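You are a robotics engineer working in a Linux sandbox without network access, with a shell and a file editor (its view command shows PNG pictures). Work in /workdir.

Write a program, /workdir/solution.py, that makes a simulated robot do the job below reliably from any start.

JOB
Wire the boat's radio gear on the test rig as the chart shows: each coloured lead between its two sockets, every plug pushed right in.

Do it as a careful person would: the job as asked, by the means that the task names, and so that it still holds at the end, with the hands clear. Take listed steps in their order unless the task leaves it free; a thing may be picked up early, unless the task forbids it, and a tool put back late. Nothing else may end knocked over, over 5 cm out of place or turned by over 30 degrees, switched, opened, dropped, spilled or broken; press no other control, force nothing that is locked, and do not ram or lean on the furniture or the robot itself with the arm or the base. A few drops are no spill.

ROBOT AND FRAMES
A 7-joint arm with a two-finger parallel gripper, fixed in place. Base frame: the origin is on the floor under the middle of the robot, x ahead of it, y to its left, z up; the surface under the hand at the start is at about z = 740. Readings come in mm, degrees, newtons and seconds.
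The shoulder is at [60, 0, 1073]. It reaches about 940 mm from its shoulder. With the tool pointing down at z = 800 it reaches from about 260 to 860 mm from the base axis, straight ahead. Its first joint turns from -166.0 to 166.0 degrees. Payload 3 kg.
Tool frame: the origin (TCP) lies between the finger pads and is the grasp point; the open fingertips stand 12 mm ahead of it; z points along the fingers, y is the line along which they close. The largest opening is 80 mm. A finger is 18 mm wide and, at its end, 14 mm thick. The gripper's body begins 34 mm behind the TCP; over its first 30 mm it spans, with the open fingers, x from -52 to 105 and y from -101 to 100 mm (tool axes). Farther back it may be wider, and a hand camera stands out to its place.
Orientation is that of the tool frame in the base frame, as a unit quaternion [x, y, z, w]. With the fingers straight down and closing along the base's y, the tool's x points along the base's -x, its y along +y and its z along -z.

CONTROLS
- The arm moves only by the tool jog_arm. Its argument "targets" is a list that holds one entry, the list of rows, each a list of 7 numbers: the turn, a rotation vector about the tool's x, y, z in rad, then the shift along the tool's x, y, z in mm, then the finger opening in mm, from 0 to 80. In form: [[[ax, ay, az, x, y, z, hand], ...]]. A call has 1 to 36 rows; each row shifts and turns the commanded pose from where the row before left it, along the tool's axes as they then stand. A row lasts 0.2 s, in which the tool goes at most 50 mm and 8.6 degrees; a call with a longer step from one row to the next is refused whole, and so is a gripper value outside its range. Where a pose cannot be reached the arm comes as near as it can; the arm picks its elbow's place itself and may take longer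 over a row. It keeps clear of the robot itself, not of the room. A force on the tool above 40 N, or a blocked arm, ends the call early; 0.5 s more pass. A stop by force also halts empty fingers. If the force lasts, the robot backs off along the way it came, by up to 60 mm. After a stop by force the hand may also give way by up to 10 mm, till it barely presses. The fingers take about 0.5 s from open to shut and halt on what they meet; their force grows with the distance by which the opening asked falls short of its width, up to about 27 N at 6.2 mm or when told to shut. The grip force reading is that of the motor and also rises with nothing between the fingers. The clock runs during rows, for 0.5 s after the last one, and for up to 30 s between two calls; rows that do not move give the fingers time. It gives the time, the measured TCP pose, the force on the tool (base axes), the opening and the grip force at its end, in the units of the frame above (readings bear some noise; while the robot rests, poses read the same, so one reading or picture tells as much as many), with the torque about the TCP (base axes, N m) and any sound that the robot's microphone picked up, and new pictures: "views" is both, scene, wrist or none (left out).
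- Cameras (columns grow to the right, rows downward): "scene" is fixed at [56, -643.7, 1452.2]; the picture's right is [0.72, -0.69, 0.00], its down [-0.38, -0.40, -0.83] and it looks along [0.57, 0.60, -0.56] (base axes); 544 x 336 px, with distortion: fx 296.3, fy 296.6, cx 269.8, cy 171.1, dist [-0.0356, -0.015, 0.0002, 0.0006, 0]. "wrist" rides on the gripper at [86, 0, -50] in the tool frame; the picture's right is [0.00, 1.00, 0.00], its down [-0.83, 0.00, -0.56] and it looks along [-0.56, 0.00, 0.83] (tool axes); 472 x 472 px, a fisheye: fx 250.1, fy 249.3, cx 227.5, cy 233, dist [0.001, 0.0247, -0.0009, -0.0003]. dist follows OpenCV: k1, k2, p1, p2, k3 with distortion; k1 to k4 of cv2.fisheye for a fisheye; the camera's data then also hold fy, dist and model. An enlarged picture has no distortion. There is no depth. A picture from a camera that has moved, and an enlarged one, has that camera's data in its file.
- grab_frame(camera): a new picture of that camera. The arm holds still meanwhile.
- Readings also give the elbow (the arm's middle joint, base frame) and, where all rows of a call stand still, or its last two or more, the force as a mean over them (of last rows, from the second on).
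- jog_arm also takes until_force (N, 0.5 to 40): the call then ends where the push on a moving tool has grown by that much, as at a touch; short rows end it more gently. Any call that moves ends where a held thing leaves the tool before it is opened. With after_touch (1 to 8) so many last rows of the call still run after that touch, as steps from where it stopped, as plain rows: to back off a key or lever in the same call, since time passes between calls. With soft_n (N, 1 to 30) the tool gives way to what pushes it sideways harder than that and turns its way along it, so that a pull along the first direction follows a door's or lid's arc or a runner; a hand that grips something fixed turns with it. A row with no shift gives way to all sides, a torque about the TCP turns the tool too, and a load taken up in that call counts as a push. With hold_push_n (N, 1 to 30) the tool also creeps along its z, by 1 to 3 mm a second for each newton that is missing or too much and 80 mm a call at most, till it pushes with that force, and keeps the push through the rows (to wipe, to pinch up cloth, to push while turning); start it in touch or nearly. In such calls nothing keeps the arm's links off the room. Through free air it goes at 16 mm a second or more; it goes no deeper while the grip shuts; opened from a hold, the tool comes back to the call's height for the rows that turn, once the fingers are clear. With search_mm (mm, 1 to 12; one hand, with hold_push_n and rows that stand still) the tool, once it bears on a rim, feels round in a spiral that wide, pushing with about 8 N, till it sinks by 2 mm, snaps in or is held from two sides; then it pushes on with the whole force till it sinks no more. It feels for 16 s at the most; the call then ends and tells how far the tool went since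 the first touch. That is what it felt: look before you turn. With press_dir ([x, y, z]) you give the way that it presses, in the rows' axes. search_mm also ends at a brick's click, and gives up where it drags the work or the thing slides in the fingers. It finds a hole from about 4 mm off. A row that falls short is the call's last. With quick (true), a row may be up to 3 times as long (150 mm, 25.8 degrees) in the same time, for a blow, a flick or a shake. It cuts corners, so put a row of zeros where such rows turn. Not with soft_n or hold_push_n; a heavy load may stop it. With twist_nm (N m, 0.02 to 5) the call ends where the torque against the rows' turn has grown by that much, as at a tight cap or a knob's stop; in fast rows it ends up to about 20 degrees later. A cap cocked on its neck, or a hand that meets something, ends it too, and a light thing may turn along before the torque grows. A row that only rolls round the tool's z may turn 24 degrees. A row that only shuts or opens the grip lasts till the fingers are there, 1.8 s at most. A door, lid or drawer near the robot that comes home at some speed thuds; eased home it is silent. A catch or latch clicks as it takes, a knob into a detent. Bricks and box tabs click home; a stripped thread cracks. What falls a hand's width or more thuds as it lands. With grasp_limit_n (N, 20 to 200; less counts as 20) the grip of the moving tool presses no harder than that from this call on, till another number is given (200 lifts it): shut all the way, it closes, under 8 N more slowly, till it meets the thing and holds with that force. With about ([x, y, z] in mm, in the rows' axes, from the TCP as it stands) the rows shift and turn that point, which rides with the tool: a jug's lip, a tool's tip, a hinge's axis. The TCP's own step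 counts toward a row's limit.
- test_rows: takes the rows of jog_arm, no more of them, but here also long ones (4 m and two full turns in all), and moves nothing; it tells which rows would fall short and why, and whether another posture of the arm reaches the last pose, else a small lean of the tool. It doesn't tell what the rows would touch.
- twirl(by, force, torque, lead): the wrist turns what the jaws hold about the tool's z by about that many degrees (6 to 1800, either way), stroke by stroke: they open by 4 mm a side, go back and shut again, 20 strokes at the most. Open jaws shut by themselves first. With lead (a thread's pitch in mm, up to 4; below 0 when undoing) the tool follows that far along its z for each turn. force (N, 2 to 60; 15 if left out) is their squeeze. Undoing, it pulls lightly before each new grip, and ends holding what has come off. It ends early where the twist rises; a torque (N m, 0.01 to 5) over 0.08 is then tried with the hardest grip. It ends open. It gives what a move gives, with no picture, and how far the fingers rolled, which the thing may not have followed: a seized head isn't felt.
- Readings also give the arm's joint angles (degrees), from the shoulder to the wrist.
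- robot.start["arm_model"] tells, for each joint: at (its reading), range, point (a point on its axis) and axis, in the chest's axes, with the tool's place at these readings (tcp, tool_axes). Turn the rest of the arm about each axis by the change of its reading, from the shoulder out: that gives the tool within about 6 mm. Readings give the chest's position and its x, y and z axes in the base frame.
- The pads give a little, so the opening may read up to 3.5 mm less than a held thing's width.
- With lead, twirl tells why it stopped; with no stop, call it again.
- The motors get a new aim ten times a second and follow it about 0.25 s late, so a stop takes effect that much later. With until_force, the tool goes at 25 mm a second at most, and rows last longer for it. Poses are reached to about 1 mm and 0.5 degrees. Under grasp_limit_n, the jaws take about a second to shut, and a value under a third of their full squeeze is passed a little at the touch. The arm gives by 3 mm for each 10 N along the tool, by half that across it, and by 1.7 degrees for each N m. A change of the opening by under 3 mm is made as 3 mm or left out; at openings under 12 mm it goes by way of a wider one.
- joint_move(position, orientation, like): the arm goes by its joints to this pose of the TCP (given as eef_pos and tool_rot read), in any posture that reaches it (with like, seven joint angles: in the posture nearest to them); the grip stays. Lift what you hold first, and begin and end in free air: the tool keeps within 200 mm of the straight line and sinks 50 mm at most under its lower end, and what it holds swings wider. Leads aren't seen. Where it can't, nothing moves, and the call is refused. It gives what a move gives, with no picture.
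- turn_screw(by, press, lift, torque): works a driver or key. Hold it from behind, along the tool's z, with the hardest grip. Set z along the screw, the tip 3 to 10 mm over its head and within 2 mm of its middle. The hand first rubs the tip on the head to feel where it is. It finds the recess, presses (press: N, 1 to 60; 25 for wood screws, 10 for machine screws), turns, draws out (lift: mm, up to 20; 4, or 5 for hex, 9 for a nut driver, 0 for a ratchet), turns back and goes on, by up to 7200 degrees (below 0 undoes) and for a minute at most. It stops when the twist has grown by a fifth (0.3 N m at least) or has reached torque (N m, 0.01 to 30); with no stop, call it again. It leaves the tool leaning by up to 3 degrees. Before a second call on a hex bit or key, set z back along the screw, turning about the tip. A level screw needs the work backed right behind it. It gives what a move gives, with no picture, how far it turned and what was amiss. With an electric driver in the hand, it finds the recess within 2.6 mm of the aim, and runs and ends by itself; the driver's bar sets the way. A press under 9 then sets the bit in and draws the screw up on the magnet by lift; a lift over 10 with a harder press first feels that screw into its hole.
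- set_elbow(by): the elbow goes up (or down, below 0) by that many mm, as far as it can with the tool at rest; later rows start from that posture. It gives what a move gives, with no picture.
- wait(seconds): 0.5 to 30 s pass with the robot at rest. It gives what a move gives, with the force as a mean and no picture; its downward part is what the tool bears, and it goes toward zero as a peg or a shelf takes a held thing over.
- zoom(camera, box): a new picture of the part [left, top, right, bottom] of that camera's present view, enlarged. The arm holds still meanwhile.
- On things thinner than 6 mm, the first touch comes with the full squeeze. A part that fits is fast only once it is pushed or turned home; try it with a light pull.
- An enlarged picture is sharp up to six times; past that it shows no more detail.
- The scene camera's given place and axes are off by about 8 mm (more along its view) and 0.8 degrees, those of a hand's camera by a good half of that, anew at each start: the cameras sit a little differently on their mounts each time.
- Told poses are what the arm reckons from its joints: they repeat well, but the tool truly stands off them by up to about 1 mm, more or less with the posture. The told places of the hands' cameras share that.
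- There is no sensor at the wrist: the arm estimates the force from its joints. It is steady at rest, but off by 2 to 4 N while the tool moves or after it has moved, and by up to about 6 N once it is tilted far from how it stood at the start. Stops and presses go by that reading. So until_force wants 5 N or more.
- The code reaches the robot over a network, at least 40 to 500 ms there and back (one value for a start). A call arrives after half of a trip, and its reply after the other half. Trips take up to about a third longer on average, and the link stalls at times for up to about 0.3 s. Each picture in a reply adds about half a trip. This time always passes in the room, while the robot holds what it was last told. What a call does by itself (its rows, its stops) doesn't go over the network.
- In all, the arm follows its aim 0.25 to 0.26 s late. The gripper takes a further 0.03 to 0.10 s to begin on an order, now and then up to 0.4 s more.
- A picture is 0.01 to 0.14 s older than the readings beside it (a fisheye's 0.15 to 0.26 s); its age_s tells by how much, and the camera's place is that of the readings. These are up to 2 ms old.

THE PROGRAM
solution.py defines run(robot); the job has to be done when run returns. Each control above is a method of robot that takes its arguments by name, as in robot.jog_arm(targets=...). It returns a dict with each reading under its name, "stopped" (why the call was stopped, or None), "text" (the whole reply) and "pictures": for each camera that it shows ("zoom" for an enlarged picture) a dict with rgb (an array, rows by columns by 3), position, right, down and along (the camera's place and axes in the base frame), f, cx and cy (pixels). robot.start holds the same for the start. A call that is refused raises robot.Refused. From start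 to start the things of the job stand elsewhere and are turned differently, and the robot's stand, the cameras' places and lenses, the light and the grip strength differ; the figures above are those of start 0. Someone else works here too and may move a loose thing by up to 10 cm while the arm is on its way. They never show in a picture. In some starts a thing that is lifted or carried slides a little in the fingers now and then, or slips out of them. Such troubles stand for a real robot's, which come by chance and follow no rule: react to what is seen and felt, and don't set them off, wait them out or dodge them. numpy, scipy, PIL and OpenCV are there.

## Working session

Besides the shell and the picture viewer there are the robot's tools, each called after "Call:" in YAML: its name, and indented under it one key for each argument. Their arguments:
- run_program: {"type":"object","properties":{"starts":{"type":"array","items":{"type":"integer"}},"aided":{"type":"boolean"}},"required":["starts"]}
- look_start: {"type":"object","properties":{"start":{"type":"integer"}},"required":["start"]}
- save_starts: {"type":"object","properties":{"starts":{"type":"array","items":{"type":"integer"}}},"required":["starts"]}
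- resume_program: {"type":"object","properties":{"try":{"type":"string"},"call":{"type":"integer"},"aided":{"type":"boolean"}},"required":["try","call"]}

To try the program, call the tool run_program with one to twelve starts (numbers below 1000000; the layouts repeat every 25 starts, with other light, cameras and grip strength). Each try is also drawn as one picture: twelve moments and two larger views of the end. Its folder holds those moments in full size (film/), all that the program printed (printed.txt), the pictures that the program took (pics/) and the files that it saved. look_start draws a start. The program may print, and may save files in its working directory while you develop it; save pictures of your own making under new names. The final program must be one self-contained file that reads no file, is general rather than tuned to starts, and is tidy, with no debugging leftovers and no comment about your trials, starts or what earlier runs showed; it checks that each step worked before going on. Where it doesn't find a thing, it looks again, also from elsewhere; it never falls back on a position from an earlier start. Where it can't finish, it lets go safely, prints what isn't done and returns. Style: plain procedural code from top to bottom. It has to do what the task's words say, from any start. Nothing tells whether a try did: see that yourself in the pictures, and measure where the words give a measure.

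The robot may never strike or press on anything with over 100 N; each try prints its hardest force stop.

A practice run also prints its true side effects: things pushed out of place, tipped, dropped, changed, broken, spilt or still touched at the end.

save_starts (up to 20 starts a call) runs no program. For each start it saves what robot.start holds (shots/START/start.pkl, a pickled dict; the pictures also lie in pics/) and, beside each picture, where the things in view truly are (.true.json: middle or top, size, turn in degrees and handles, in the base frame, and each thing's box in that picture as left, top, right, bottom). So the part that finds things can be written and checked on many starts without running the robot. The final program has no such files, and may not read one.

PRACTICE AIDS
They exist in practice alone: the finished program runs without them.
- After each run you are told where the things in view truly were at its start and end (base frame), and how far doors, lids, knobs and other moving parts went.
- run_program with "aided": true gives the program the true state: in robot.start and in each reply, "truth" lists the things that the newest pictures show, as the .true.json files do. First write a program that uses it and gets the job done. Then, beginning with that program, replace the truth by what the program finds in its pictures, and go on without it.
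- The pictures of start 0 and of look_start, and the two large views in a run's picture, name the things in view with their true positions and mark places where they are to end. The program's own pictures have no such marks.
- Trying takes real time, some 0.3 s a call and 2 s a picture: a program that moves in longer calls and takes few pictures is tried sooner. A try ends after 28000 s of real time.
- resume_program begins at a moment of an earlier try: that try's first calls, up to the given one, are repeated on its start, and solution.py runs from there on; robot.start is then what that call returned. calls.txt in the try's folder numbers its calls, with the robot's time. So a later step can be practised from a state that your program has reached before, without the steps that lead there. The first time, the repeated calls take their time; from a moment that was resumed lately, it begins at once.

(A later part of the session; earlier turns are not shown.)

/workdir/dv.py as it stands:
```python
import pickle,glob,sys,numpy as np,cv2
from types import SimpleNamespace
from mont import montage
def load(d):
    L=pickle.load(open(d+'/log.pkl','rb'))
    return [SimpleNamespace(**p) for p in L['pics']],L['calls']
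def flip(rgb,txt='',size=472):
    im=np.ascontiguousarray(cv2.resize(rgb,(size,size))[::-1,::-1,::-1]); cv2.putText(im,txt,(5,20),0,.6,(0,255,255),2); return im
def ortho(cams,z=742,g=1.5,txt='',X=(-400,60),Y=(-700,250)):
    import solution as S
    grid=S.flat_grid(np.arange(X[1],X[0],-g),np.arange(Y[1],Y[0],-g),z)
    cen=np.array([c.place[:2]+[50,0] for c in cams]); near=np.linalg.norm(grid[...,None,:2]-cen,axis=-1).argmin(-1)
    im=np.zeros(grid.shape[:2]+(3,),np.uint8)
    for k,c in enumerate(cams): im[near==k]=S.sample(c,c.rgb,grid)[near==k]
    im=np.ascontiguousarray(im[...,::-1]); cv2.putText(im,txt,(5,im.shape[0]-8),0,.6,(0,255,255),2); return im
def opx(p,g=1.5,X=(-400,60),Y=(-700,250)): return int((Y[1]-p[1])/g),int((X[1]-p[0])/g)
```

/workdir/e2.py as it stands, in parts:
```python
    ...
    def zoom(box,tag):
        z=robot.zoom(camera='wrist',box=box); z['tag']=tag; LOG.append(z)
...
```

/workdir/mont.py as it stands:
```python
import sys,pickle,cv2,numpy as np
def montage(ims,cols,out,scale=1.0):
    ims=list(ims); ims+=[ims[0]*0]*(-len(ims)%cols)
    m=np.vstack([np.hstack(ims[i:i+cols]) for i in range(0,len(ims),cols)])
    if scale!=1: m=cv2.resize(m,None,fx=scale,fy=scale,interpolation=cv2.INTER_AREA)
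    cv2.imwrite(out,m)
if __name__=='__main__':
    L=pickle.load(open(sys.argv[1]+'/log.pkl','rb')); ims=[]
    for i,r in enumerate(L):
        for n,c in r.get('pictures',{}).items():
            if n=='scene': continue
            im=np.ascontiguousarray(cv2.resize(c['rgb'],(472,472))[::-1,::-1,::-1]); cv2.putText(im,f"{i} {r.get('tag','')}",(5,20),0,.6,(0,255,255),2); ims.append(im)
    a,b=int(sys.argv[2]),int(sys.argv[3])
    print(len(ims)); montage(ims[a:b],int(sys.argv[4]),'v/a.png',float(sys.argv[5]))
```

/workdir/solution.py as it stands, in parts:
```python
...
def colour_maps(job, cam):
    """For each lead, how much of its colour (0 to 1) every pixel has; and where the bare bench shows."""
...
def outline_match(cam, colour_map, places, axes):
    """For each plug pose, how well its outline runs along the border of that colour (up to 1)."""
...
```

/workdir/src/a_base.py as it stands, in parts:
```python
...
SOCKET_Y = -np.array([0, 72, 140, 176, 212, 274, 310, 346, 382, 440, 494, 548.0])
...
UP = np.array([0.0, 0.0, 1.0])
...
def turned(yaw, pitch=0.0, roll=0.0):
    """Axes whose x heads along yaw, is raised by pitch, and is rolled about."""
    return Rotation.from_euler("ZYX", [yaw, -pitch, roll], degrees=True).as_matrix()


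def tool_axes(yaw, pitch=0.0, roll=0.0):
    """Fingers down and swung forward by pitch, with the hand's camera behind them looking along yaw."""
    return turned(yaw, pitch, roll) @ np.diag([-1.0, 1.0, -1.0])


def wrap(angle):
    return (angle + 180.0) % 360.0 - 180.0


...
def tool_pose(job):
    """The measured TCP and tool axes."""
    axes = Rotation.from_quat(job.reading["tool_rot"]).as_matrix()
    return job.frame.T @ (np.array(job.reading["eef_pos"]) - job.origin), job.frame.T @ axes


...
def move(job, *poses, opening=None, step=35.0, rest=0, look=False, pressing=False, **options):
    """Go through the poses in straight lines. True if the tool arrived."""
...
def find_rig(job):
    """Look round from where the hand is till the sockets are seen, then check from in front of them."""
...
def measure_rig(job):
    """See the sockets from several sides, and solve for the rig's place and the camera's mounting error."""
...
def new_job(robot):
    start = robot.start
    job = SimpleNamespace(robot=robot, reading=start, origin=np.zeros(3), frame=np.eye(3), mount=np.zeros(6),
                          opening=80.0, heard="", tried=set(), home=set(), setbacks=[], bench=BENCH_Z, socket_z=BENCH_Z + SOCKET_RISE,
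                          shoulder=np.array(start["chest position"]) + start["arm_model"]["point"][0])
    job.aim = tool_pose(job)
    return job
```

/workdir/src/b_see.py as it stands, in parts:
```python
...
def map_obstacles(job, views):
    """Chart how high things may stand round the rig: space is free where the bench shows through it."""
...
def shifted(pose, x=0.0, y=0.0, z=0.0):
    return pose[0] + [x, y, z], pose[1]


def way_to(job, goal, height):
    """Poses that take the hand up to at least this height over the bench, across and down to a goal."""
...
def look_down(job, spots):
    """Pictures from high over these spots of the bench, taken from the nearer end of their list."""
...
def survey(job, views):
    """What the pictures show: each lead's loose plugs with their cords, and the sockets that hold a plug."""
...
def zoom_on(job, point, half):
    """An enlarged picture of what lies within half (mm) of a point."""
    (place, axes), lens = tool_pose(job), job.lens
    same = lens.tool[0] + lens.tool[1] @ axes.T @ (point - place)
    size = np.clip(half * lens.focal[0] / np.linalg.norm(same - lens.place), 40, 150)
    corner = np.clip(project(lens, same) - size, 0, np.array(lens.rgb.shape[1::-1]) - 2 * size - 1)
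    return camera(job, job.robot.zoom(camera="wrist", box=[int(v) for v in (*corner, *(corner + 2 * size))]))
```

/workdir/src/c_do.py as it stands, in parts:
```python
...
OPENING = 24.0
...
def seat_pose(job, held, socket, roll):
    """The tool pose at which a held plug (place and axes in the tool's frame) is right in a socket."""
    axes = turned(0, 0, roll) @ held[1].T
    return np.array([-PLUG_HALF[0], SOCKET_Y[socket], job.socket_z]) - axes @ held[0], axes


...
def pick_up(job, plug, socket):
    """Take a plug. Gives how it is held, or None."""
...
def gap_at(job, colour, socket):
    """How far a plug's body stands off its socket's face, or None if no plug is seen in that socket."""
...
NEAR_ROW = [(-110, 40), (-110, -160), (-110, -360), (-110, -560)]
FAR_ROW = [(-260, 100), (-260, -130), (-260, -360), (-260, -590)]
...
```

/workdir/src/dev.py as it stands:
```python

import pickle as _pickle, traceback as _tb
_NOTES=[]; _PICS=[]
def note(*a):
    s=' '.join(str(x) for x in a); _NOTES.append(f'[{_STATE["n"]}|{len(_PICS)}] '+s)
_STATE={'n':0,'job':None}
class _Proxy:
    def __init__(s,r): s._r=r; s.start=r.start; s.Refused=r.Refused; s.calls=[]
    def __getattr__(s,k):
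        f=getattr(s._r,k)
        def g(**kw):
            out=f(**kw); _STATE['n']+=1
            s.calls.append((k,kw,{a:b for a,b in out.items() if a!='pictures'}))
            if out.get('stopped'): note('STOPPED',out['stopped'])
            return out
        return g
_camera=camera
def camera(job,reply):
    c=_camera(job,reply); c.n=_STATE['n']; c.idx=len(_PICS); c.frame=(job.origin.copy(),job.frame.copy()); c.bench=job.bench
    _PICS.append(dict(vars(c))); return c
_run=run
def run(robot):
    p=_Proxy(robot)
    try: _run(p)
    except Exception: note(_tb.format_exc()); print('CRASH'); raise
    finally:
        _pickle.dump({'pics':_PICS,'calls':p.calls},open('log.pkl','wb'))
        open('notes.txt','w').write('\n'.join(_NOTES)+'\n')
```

View /workdir/v/a.png

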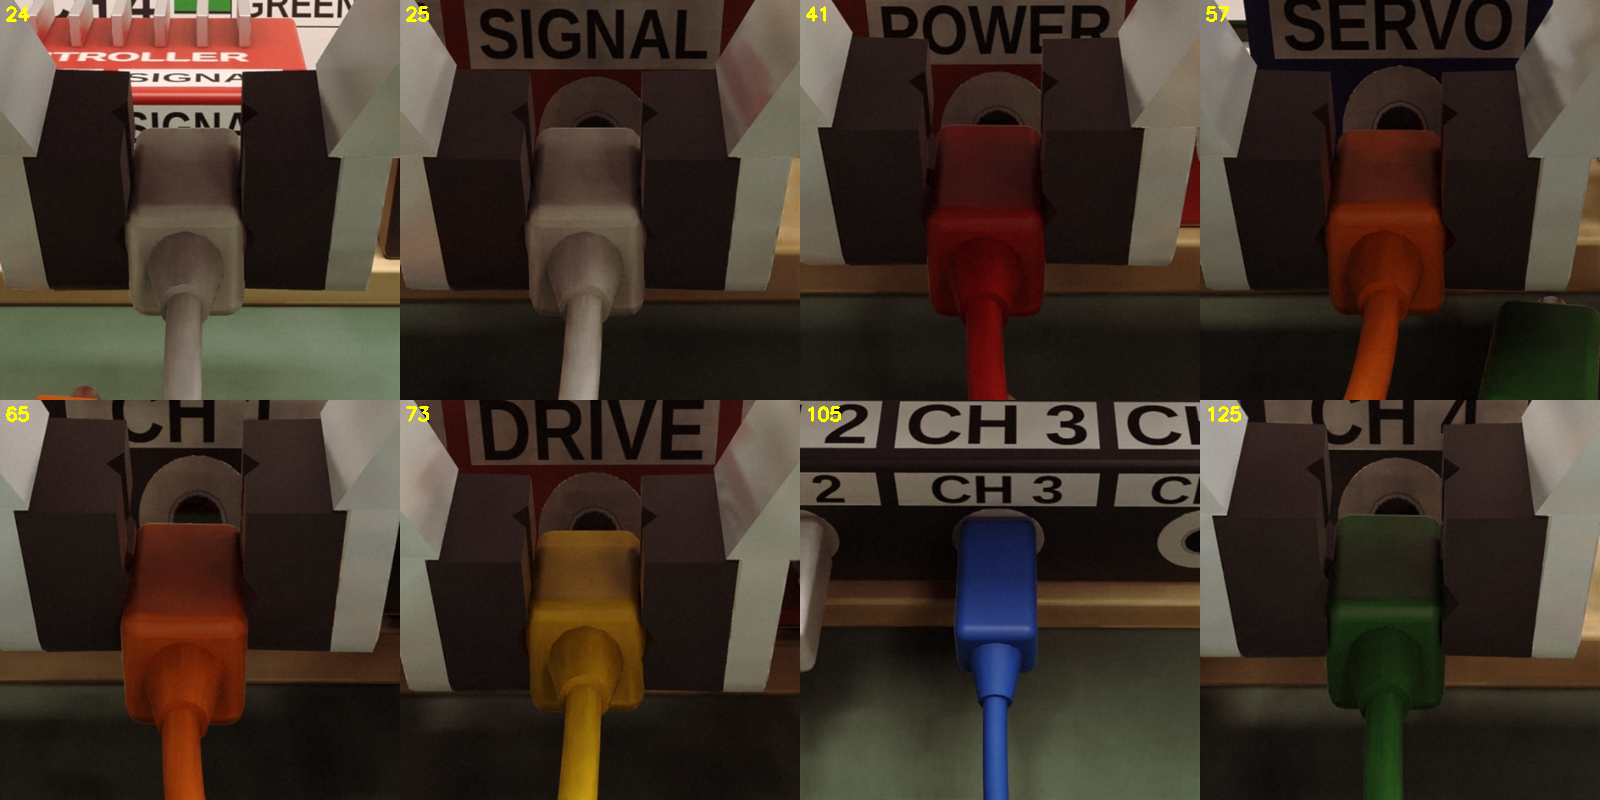

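```bash
cd /workdir && cat > src/x1.py <<'E'

def peek(job):
    r=job.robot.zoom(camera="scene",box=[120,110,360,290]); _PICS.append(dict(rgb=r["pictures"]["zoom"]["rgb"],n=_STATE['n'],scene=True,fisheye=None))

def run(robot):
    job = new_job(robot)
    find_rig(job); measure_rig(job)
    views = look_down(job, NEAR_ROW)
    job.lens = views[0]
    map_obstacles(job, views + look_down(job, FAR_ROW))
    for colour,slot,H in (("yellow",70,175),("orange",-170,175),("red",-50,110),("white",-280,30),("green",-390,175),("blue",-500,140)):
        scene = survey(job, views)
        plugs=[p for p in scene.plugs if p.colour==colour]
        note("SCENE", " ".join(f"{p.colour[0]}({p.place[0]:.0f},{p.place[1]:.0f},{p.yaw:.0f}|{p.match:.2f},{4*len(p.cord)})" for p in scene.plugs))
        cord=plugs[0].cord
        p=cord[31]; t=cord[34]-cord[28]; yaw=np.degrees(np.arctan2(t[1],t[0]))
        yaw=yaw if (yaw>0)==(p[1]<-270) else wrap(yaw+180)
        yaw=wrap(yaw+180)
        grip=np.array([p[0],p[1],job.bench+12.5]),tool_axes(yaw)
        move(job,*way_to(job,shifted(grip,z=25),60),opening=18,rest=1)
        zoom_on(job,p,40)
        ok=move(job,grip,step=4,rest=1,until_force=10)
        move(job,opening=0,rest=4)
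        note(colour,ok,(tool_pose(job)[0]-grip[0]).round(1),round(yaw),job.reading["finger_gap"],job.reading["finger_force"],job.reading["contact_force"],job.reading["joint angles"] if "joint angles" in job.reading else list(job.reading))
        u=turned(yaw)[:,1]; u=u*np.sign(u@(plugs[0].place-p))
        up=grip[0]+u*0.45*H*H/175+UP*H,grip[1]
        move(job,up,step=15,rest=2,until_force=10); peek(job)
        note("up",job.reading["finger_gap"],job.heard)
        axes=tool_axes(90*np.sign(yaw))
        z=job.bench+12.5
        way=[(np.array([-325+dx,slot,z+dz]),axes) for dx,dz in ((150,175),(140,140),(105,110),(45,50),(12,20),(0,2)) if dz<=H]
        way=[(np.array([way[0][0][0]+(60 if H<100 else 0),slot,z+H]),axes)]+way
        move(job,*way,step=15,rest=1,until_force=10)
        note("down",job.reading["finger_gap"],job.heard)
        move(job,opening=18,rest=3); move(job,shifted(job.aim,z=60))
        views = look_down(job, NEAR_ROW)
    for colour,k,off in (("red",2,(0,0,0)),("red",0,(0,0,2.5)),("white",4,(0,-3.5,0)),("white",6,(0,2,-3))):
        scene = survey(job, views)
        note("SCENE", " ".join(f"{p.colour[0]}({p.place[0]:.0f},{p.place[1]:.0f},{p.yaw:.0f}|{p.match:.2f},{4*len(p.cord)})" for p in scene.plugs))
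        plugs=sorted([p for p in scene.plugs if p.colour==colour],key=lambda p:abs(p.place[1]-SOCKET_Y[k]))
        held=pick_up(job,plugs[0],k)
        if held is None: continue
        seat=seat_pose(job,held,k,0); aim=shifted(seat,*off)
        move(job,*way_to(job,shifted(aim,-14,z=28),55),shifted(aim,-14),step=20,rest=1,until_force=14)
        t0=job.reading["time"]
        job.reading=job.robot.jog_arm(targets=[[[0.]*7]*3],hold_push_n=26,search_mm=5,press_dir=[float(v) for v in seat[1][0]])
        note("search",off,(seat[0]-tool_pose(job)[0]).round(1),round(job.reading["time"]-t0,1),job.reading["text"][:700])
        job.aim=tool_pose(job); job.tried.add(k)
        move(job,opening=OPENING,rest=3,pressing=True); note("open",(seat[0]-tool_pose(job)[0]).round(1))
        move(job,shifted(job.aim,-5,z=35),step=10)
        gap_at(job,colour,k)
        views = look_down(job, NEAR_ROW)
E
cat src/a_base.py src/b_see.py src/c_do.py src/x1.py src/dev.py > solution.py; python3 -c "import solution"
```

```text
(no output)
```

Call:
run_program:
  starts: [14]

```text
start 14: the program ran to its end; ended at 382 s after 145 calls; force stops 0; side effects: none; picture: runs/009_start14/film.png
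truly, at the start (base frame, mm): red lead middle [537.0, 307.0, 743.0]; red plug middle [622.0, 328.0, 746.0], turned -94.0 degrees; red plug middle [619.0, 276.0, 746.0], turned -94.0 degrees; yellow lead middle [646.0, 435.0, 743.0]; yellow plug middle [733.0, 426.0, 746.0], turned -114.0 degrees; yellow plug middle [713.0, 378.0, 746.0], turned -113.0 degrees; white lead middle [628.0, 100.0, 743.0]; white plug middle [707.0, 138.0, 746.0], turned -81.0 degrees; white plug middle [715.0, 86.0, 746.0], turned -81.0 degrees; orange lead middle [589.0, 294.0, 744.0]; orange plug middle [677.0, 275.0, 746.0], turned -126.0 degrees; orange plug middle [647.0, 233.0, 746.0], turned -126.0 degrees; blue lead middle [522.0, -41.0, 743.0]; blue plug middle [609.0, -35.0, 746.0], turned -103.0 degrees; blue plug middle [597.0, -86.0, 746.0], turned -103.0 degrees; green lead middle [595.0, -40.0, 744.0]
truly, at the end (base frame, mm): red lead middle [608.0, 366.0, 749.0]; red plug middle [732.0, 368.0, 764.0], turned -90.0 degrees; red plug middle [558.0, 262.0, 746.0], turned 179.0 degrees; yellow lead middle [463.0, 437.0, 743.0]; yellow plug middle [542.0, 481.0, 746.0], turned -86.0 degrees; yellow plug middle [550.0, 403.0, 746.0], turned -91.0 degrees; white lead middle [614.0, 44.0, 749.0]; white plug middle [565.0, 139.0, 746.0], turned 0.0 degrees; white plug middle [732.0, 58.0, 763.0], turned -90.0 degrees; orange lead middle [465.0, 202.0, 743.0]; orange plug middle [551.0, 235.0, 746.0], turned -97.0 degrees; orange plug middle [542.0, 158.0, 746.0], turned -104.0 degrees; blue lead middle [464.0, -122.0, 745.0]; blue plug middle [540.0, -67.0, 746.0], turned -67.0 degrees; blue plug middle [541.0, -115.0, 747.0], turned -61.0 degrees; green lead middle [514.0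, -90.0, 743.0]
```

```bash
cd /workdir && cut -c1-800 runs/009_start14/notes.txt | grep -v SCENE; python3 - <<'E'
from dv import *
P,C=load('runs/009_start14')
ims=[];sc=[];run=[]
for c in P[10:]:
    if getattr(c,'scene',0): sc.append(cv2.resize(c.rgb[...,::-1],(422,316)))
    elif c.fisheye is not None and c.place[2]>950 and c.place[0]>-250:
        run.append(c)
        if len(run)==4: ims.append(ortho(run,txt=str(c.n),X=(-370,30),g=2)); run=[]
montage(ims[1:10],3,'v/a.png',1); montage(sc,3,'v/b.png',1)
E
```

```text
[10|11] rig [742.  367.3   0. ] 0.03 762.7 mount [ 1.07 -2.28  2.72  0.31  0.16 -0.47] 46 0.13
[23|20] yellow True [0.6 0.5 0.4] 57 2.4 24.7 [-1.5, -1.0, 5.0] [23.8, 56.5, 20.2, 83.7, -24.4, 44.1, -3.7]
[25|21] up 2.4 
[26|21] down 2.4 
[37|26] orange True [-1.  -0.2  0.4] 61 2.4 24.7 [0.4, 0.6, 1.3] [13.8, 38.3, 17.0, 119.3, -24.9, 25.6, -11.4]
[39|27] up 2.0 
[40|27] down 2.4 
[51|32] red True [-0.3  0.1  0.4] 95 2.4 25.2 [-0.6, 0.8, 1.9] [10.4, 34.6, 21.1, 128.5, -32.7, 21.8, -36.8]
[53|33] up 2.4 
[54|33] down 2.4 
[65|38] white True [-0.3  0.5  0.3] 82 2.4 24.8 [-0.1, -1.9, 0.8] [-6.4, 33.3, 14.4, 128.6, -23.5, 20.6, -54.2]
[67|39] up 2.4 
[68|39] down 2.4 
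[78|44] STOPPED stopped in row 8: the force on the tool changed by as much as was asked; the commanded pose now lies on the row's line, as far along as the tool got
[79|44] green False [ 1.5 -0.7  3.6] -48 2.8 24.8 [-0.7, -0.6, 5.8] [-15.1, 29.1, 6.3, 135.3, -11.5, 16.0, 49.7]
[81|45] up 2.8 
[82|45] down 2.8 
[93|50] blue True [ 0.8 -0.7  0.2] -102 2.4 24.9 [0.4, 0.8, 2.7] [-0.2, 23.4, -2.1, 149.4, 6.7, 7.3, 93.4]
[95|51] up 2.4 
[96|51] down 2.4 
[105|56] close red [0.5 0.1 0.4] [-8. -3. -0.] -7 0.72
[107|56] STOPPED stopped in row 6: the force on the tool changed by as much as was asked; the commanded pose now lies on the row's line, as far along as the tool got
[107|56] grip 1.0 False [ 0.1  0.1 10. ] 23.6 0.1 stretch 448 [ -8. -10.   0.]
[111|57] close red [-0.3  0.3  0.5] [-5. -2.  0.] -4 0.72
[114|57] grip 1.0 True [ 0.1 -0.1 -0.4] 12.4 25.1 stretch 497 [ -5. -10.   0.]
[116|57] STOPPED stopped in row 3: it sank and bears again, or is held from two sides; the commanded pose is now the measured one
[116|57] search (0, 0, 2.5) [ 0.4 -0.8 -0.9] 4.0 time: 320.7
eef_pos: [727.2, 368.1, 770.6]
tool_rot: [0.0, 0.997, -0.004, 0.075]
contact_force: [-1.7, -0.8, 0.3]
mean force: [-10.52, -1.05, 1.73]
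wrist_torque: [-0.07, -0.08, 0.1]
finger_gap: 12.4
finger_force: 25.6
joint angles: [25.6, 58.6, 5.2, 74.6, -13.8, 40.2, 38.2]
elbow: [339.0, 141.9, 1167.0]
joints allow a turn about the tool's z of: [100.0, -260.0]
the tool went since the first touch: [7.6, 0.1, -0.1]
chest position: [0.1, -0.0, 1073.0]
chest axes: [[1.0, -0.0001, 0.0], [0.0001, 1.0, 0.0], [0.0, 0.0, 1.0]]
heard: snap
stopped in row 3: it sank and bears again, or is held from two sides; the commanded pose is now the measured one
[117|57] open [-0.2 -1.  -0.3]
[120|58] gap red 0 [-0.5  0.2  0. ] [-0. -1. -0.] 0.7
[126|63] close white [0.7 1.5 0.3] [ 8. -4. -1.] 8 0.62
[128|63] STOPPED stopped in row 7: the force on the tool changed by as much as was asked; the commanded pose now lies on the row's line, as far along as the tool got
[128|63] grip 4.2 False [ 0.7 -0.1  9.1] 23.6 0.1 stretch 394 [  8. -10.  -0.]
[132|64] close white [1.  0.8 0.3] [ 4. -1.  0.] 4 0.59
[135|64] grip 1.0 True [ 0.4 -0.1  0.4] 12.4 24.7 stretch 393 [  4. -10.   0.]
[137|64] STOPPED stopped in row 3: it sank and bears again, or is held from two sides; the commanded pose is now the measured one
[137|64] search (0, 2, -3) [-0.2 -0.6 -0.3] 6.4 time: 368.1
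eef_pos: [728.2, 57.9, 770.9]
tool_rot: [-0.003, 0.997, -0.002, 0.075]
contact_force: [-0.5, 0.1, 2.6]
mean force: [-8.94, 0.09, 3.22]
wrist_torque: [0.02, 0.02, 0.08]
finger_gap: 12.4
finger_force: 25.2
joint angles: [3.1, 43.9, 1.8, 103.9, -5.1, 23.8, 8.6]
elbow: [338.0, 18.0, 1244.0]
joints allow a turn about the tool's z of: [150.0, -250.0]
the tool went since the first touch: [9.7, -2.6, 4.3]
chest position: [0.0, -0.0, 1073.0]
chest axes: [[1.0, 0.0, 0.0], [0.0, 1.0, 0.0], [0.0, 0.0, 1.0]]
heard: snap
stopped in row 3: it sank and bears again, or is held from two sides; the commanded pose is now the measured one
[138|64] open [-0.1 -0.6 -0.4]
[141|65] gap white 6 [-0.4  0.5  0. ] [0. 0. 0.] 0.63
```

View /workdir/v/a.png

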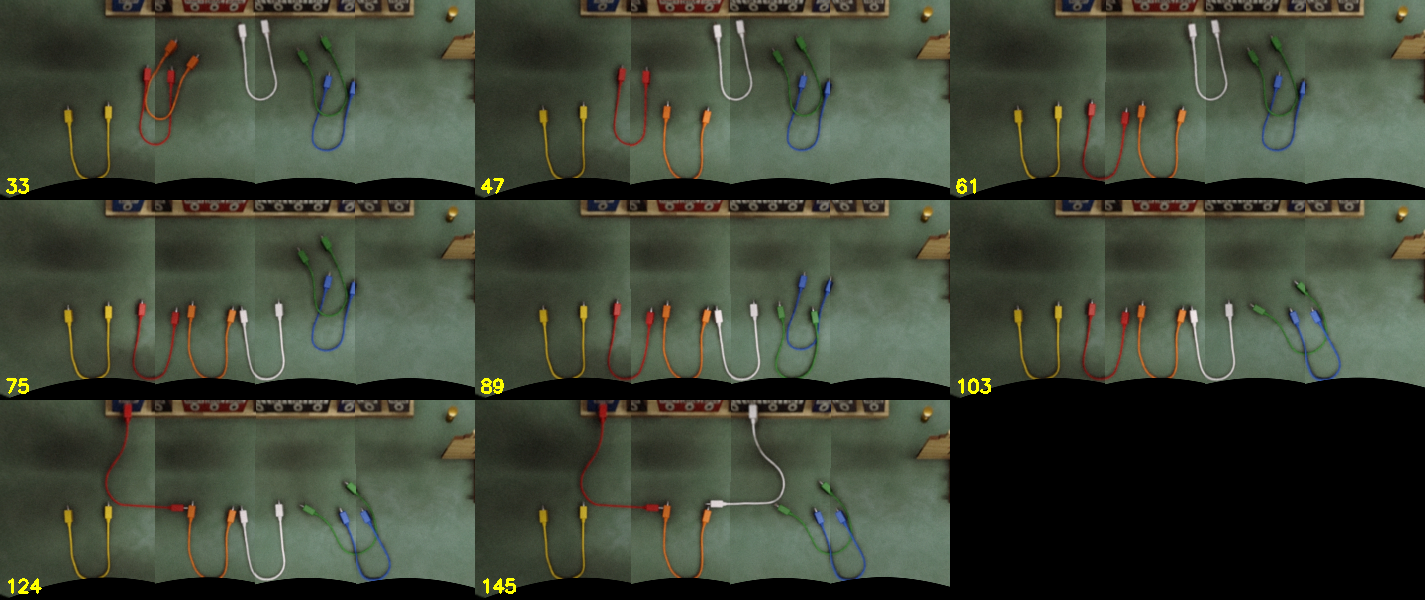

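View /workdir/v/b.png

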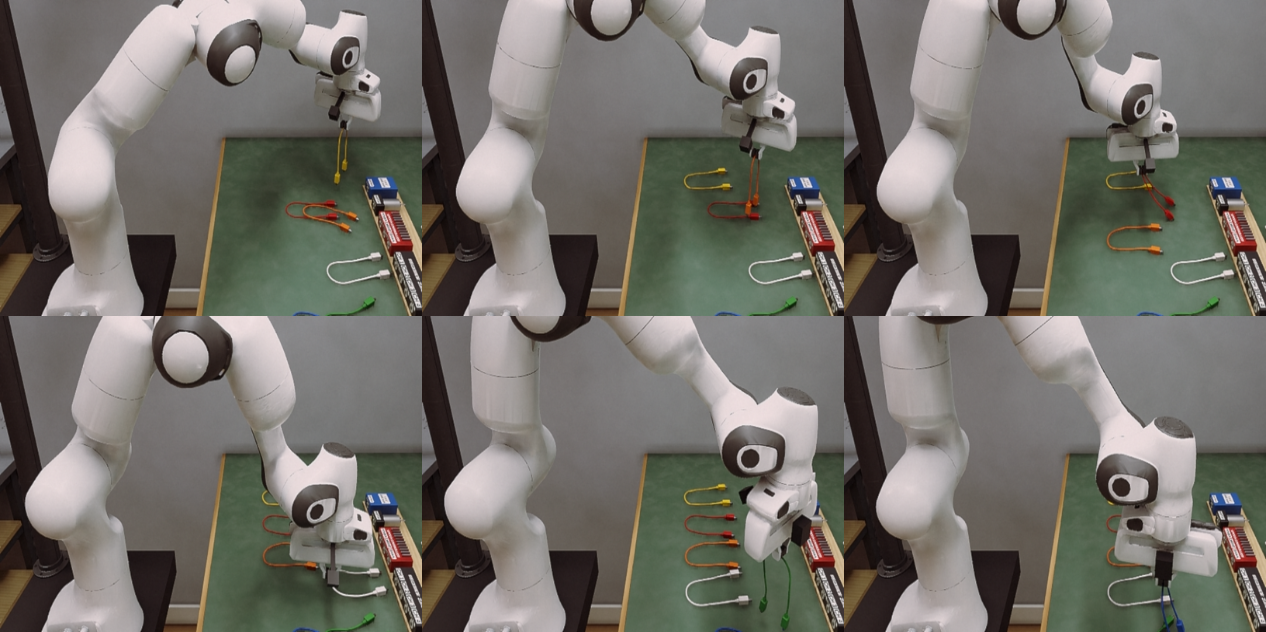

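```bash
cd /workdir && python3 - <<'E'
from dv import *
import solution as S
ims=[]
for run,idx,col,k in (('008_start3',42,'red',2),('008_start3',26,'white',4),('008_start3',113,'blue',10),('008_start3',126,'green',8)):
    P,C=load('runs/'+run); job=SimpleNamespace(bench=P[-1].bench)
    S.colour_maps(job,P[11]); c=P[idx]; m=S.colour_maps(job,c)[col]
    h=np.array([-11,S.SOCKET_Y[k],job.bench+23])
    print(col,[round(float(S.outline_match(c,m,(h+[dx,.4,0])[None],np.eye(3)[None])[0]),2) for dx in np.arange(-3,2,.5)])
    ims+=[flip(c.rgb,col,380),flip(np.dstack([m*255]*3).astype(np.uint8),'',380)]
montage(ims,4,'v/a.png',1)
E
```

```text
red [0.54, 0.55, 0.56, 0.55, 0.53, 0.53, 0.53, 0.51, 0.46, 0.39]
white [0.54, 0.56, 0.58, 0.59, 0.59, 0.56, 0.54, 0.55, 0.54, 0.54]
blue [0.67, 0.69, 0.7, 0.7, 0.7, 0.7, 0.65, 0.63, 0.58, 0.54]
green [0.65, 0.66, 0.68, 0.7, 0.71, 0.7, 0.69, 0.67, 0.62, 0.57]
```

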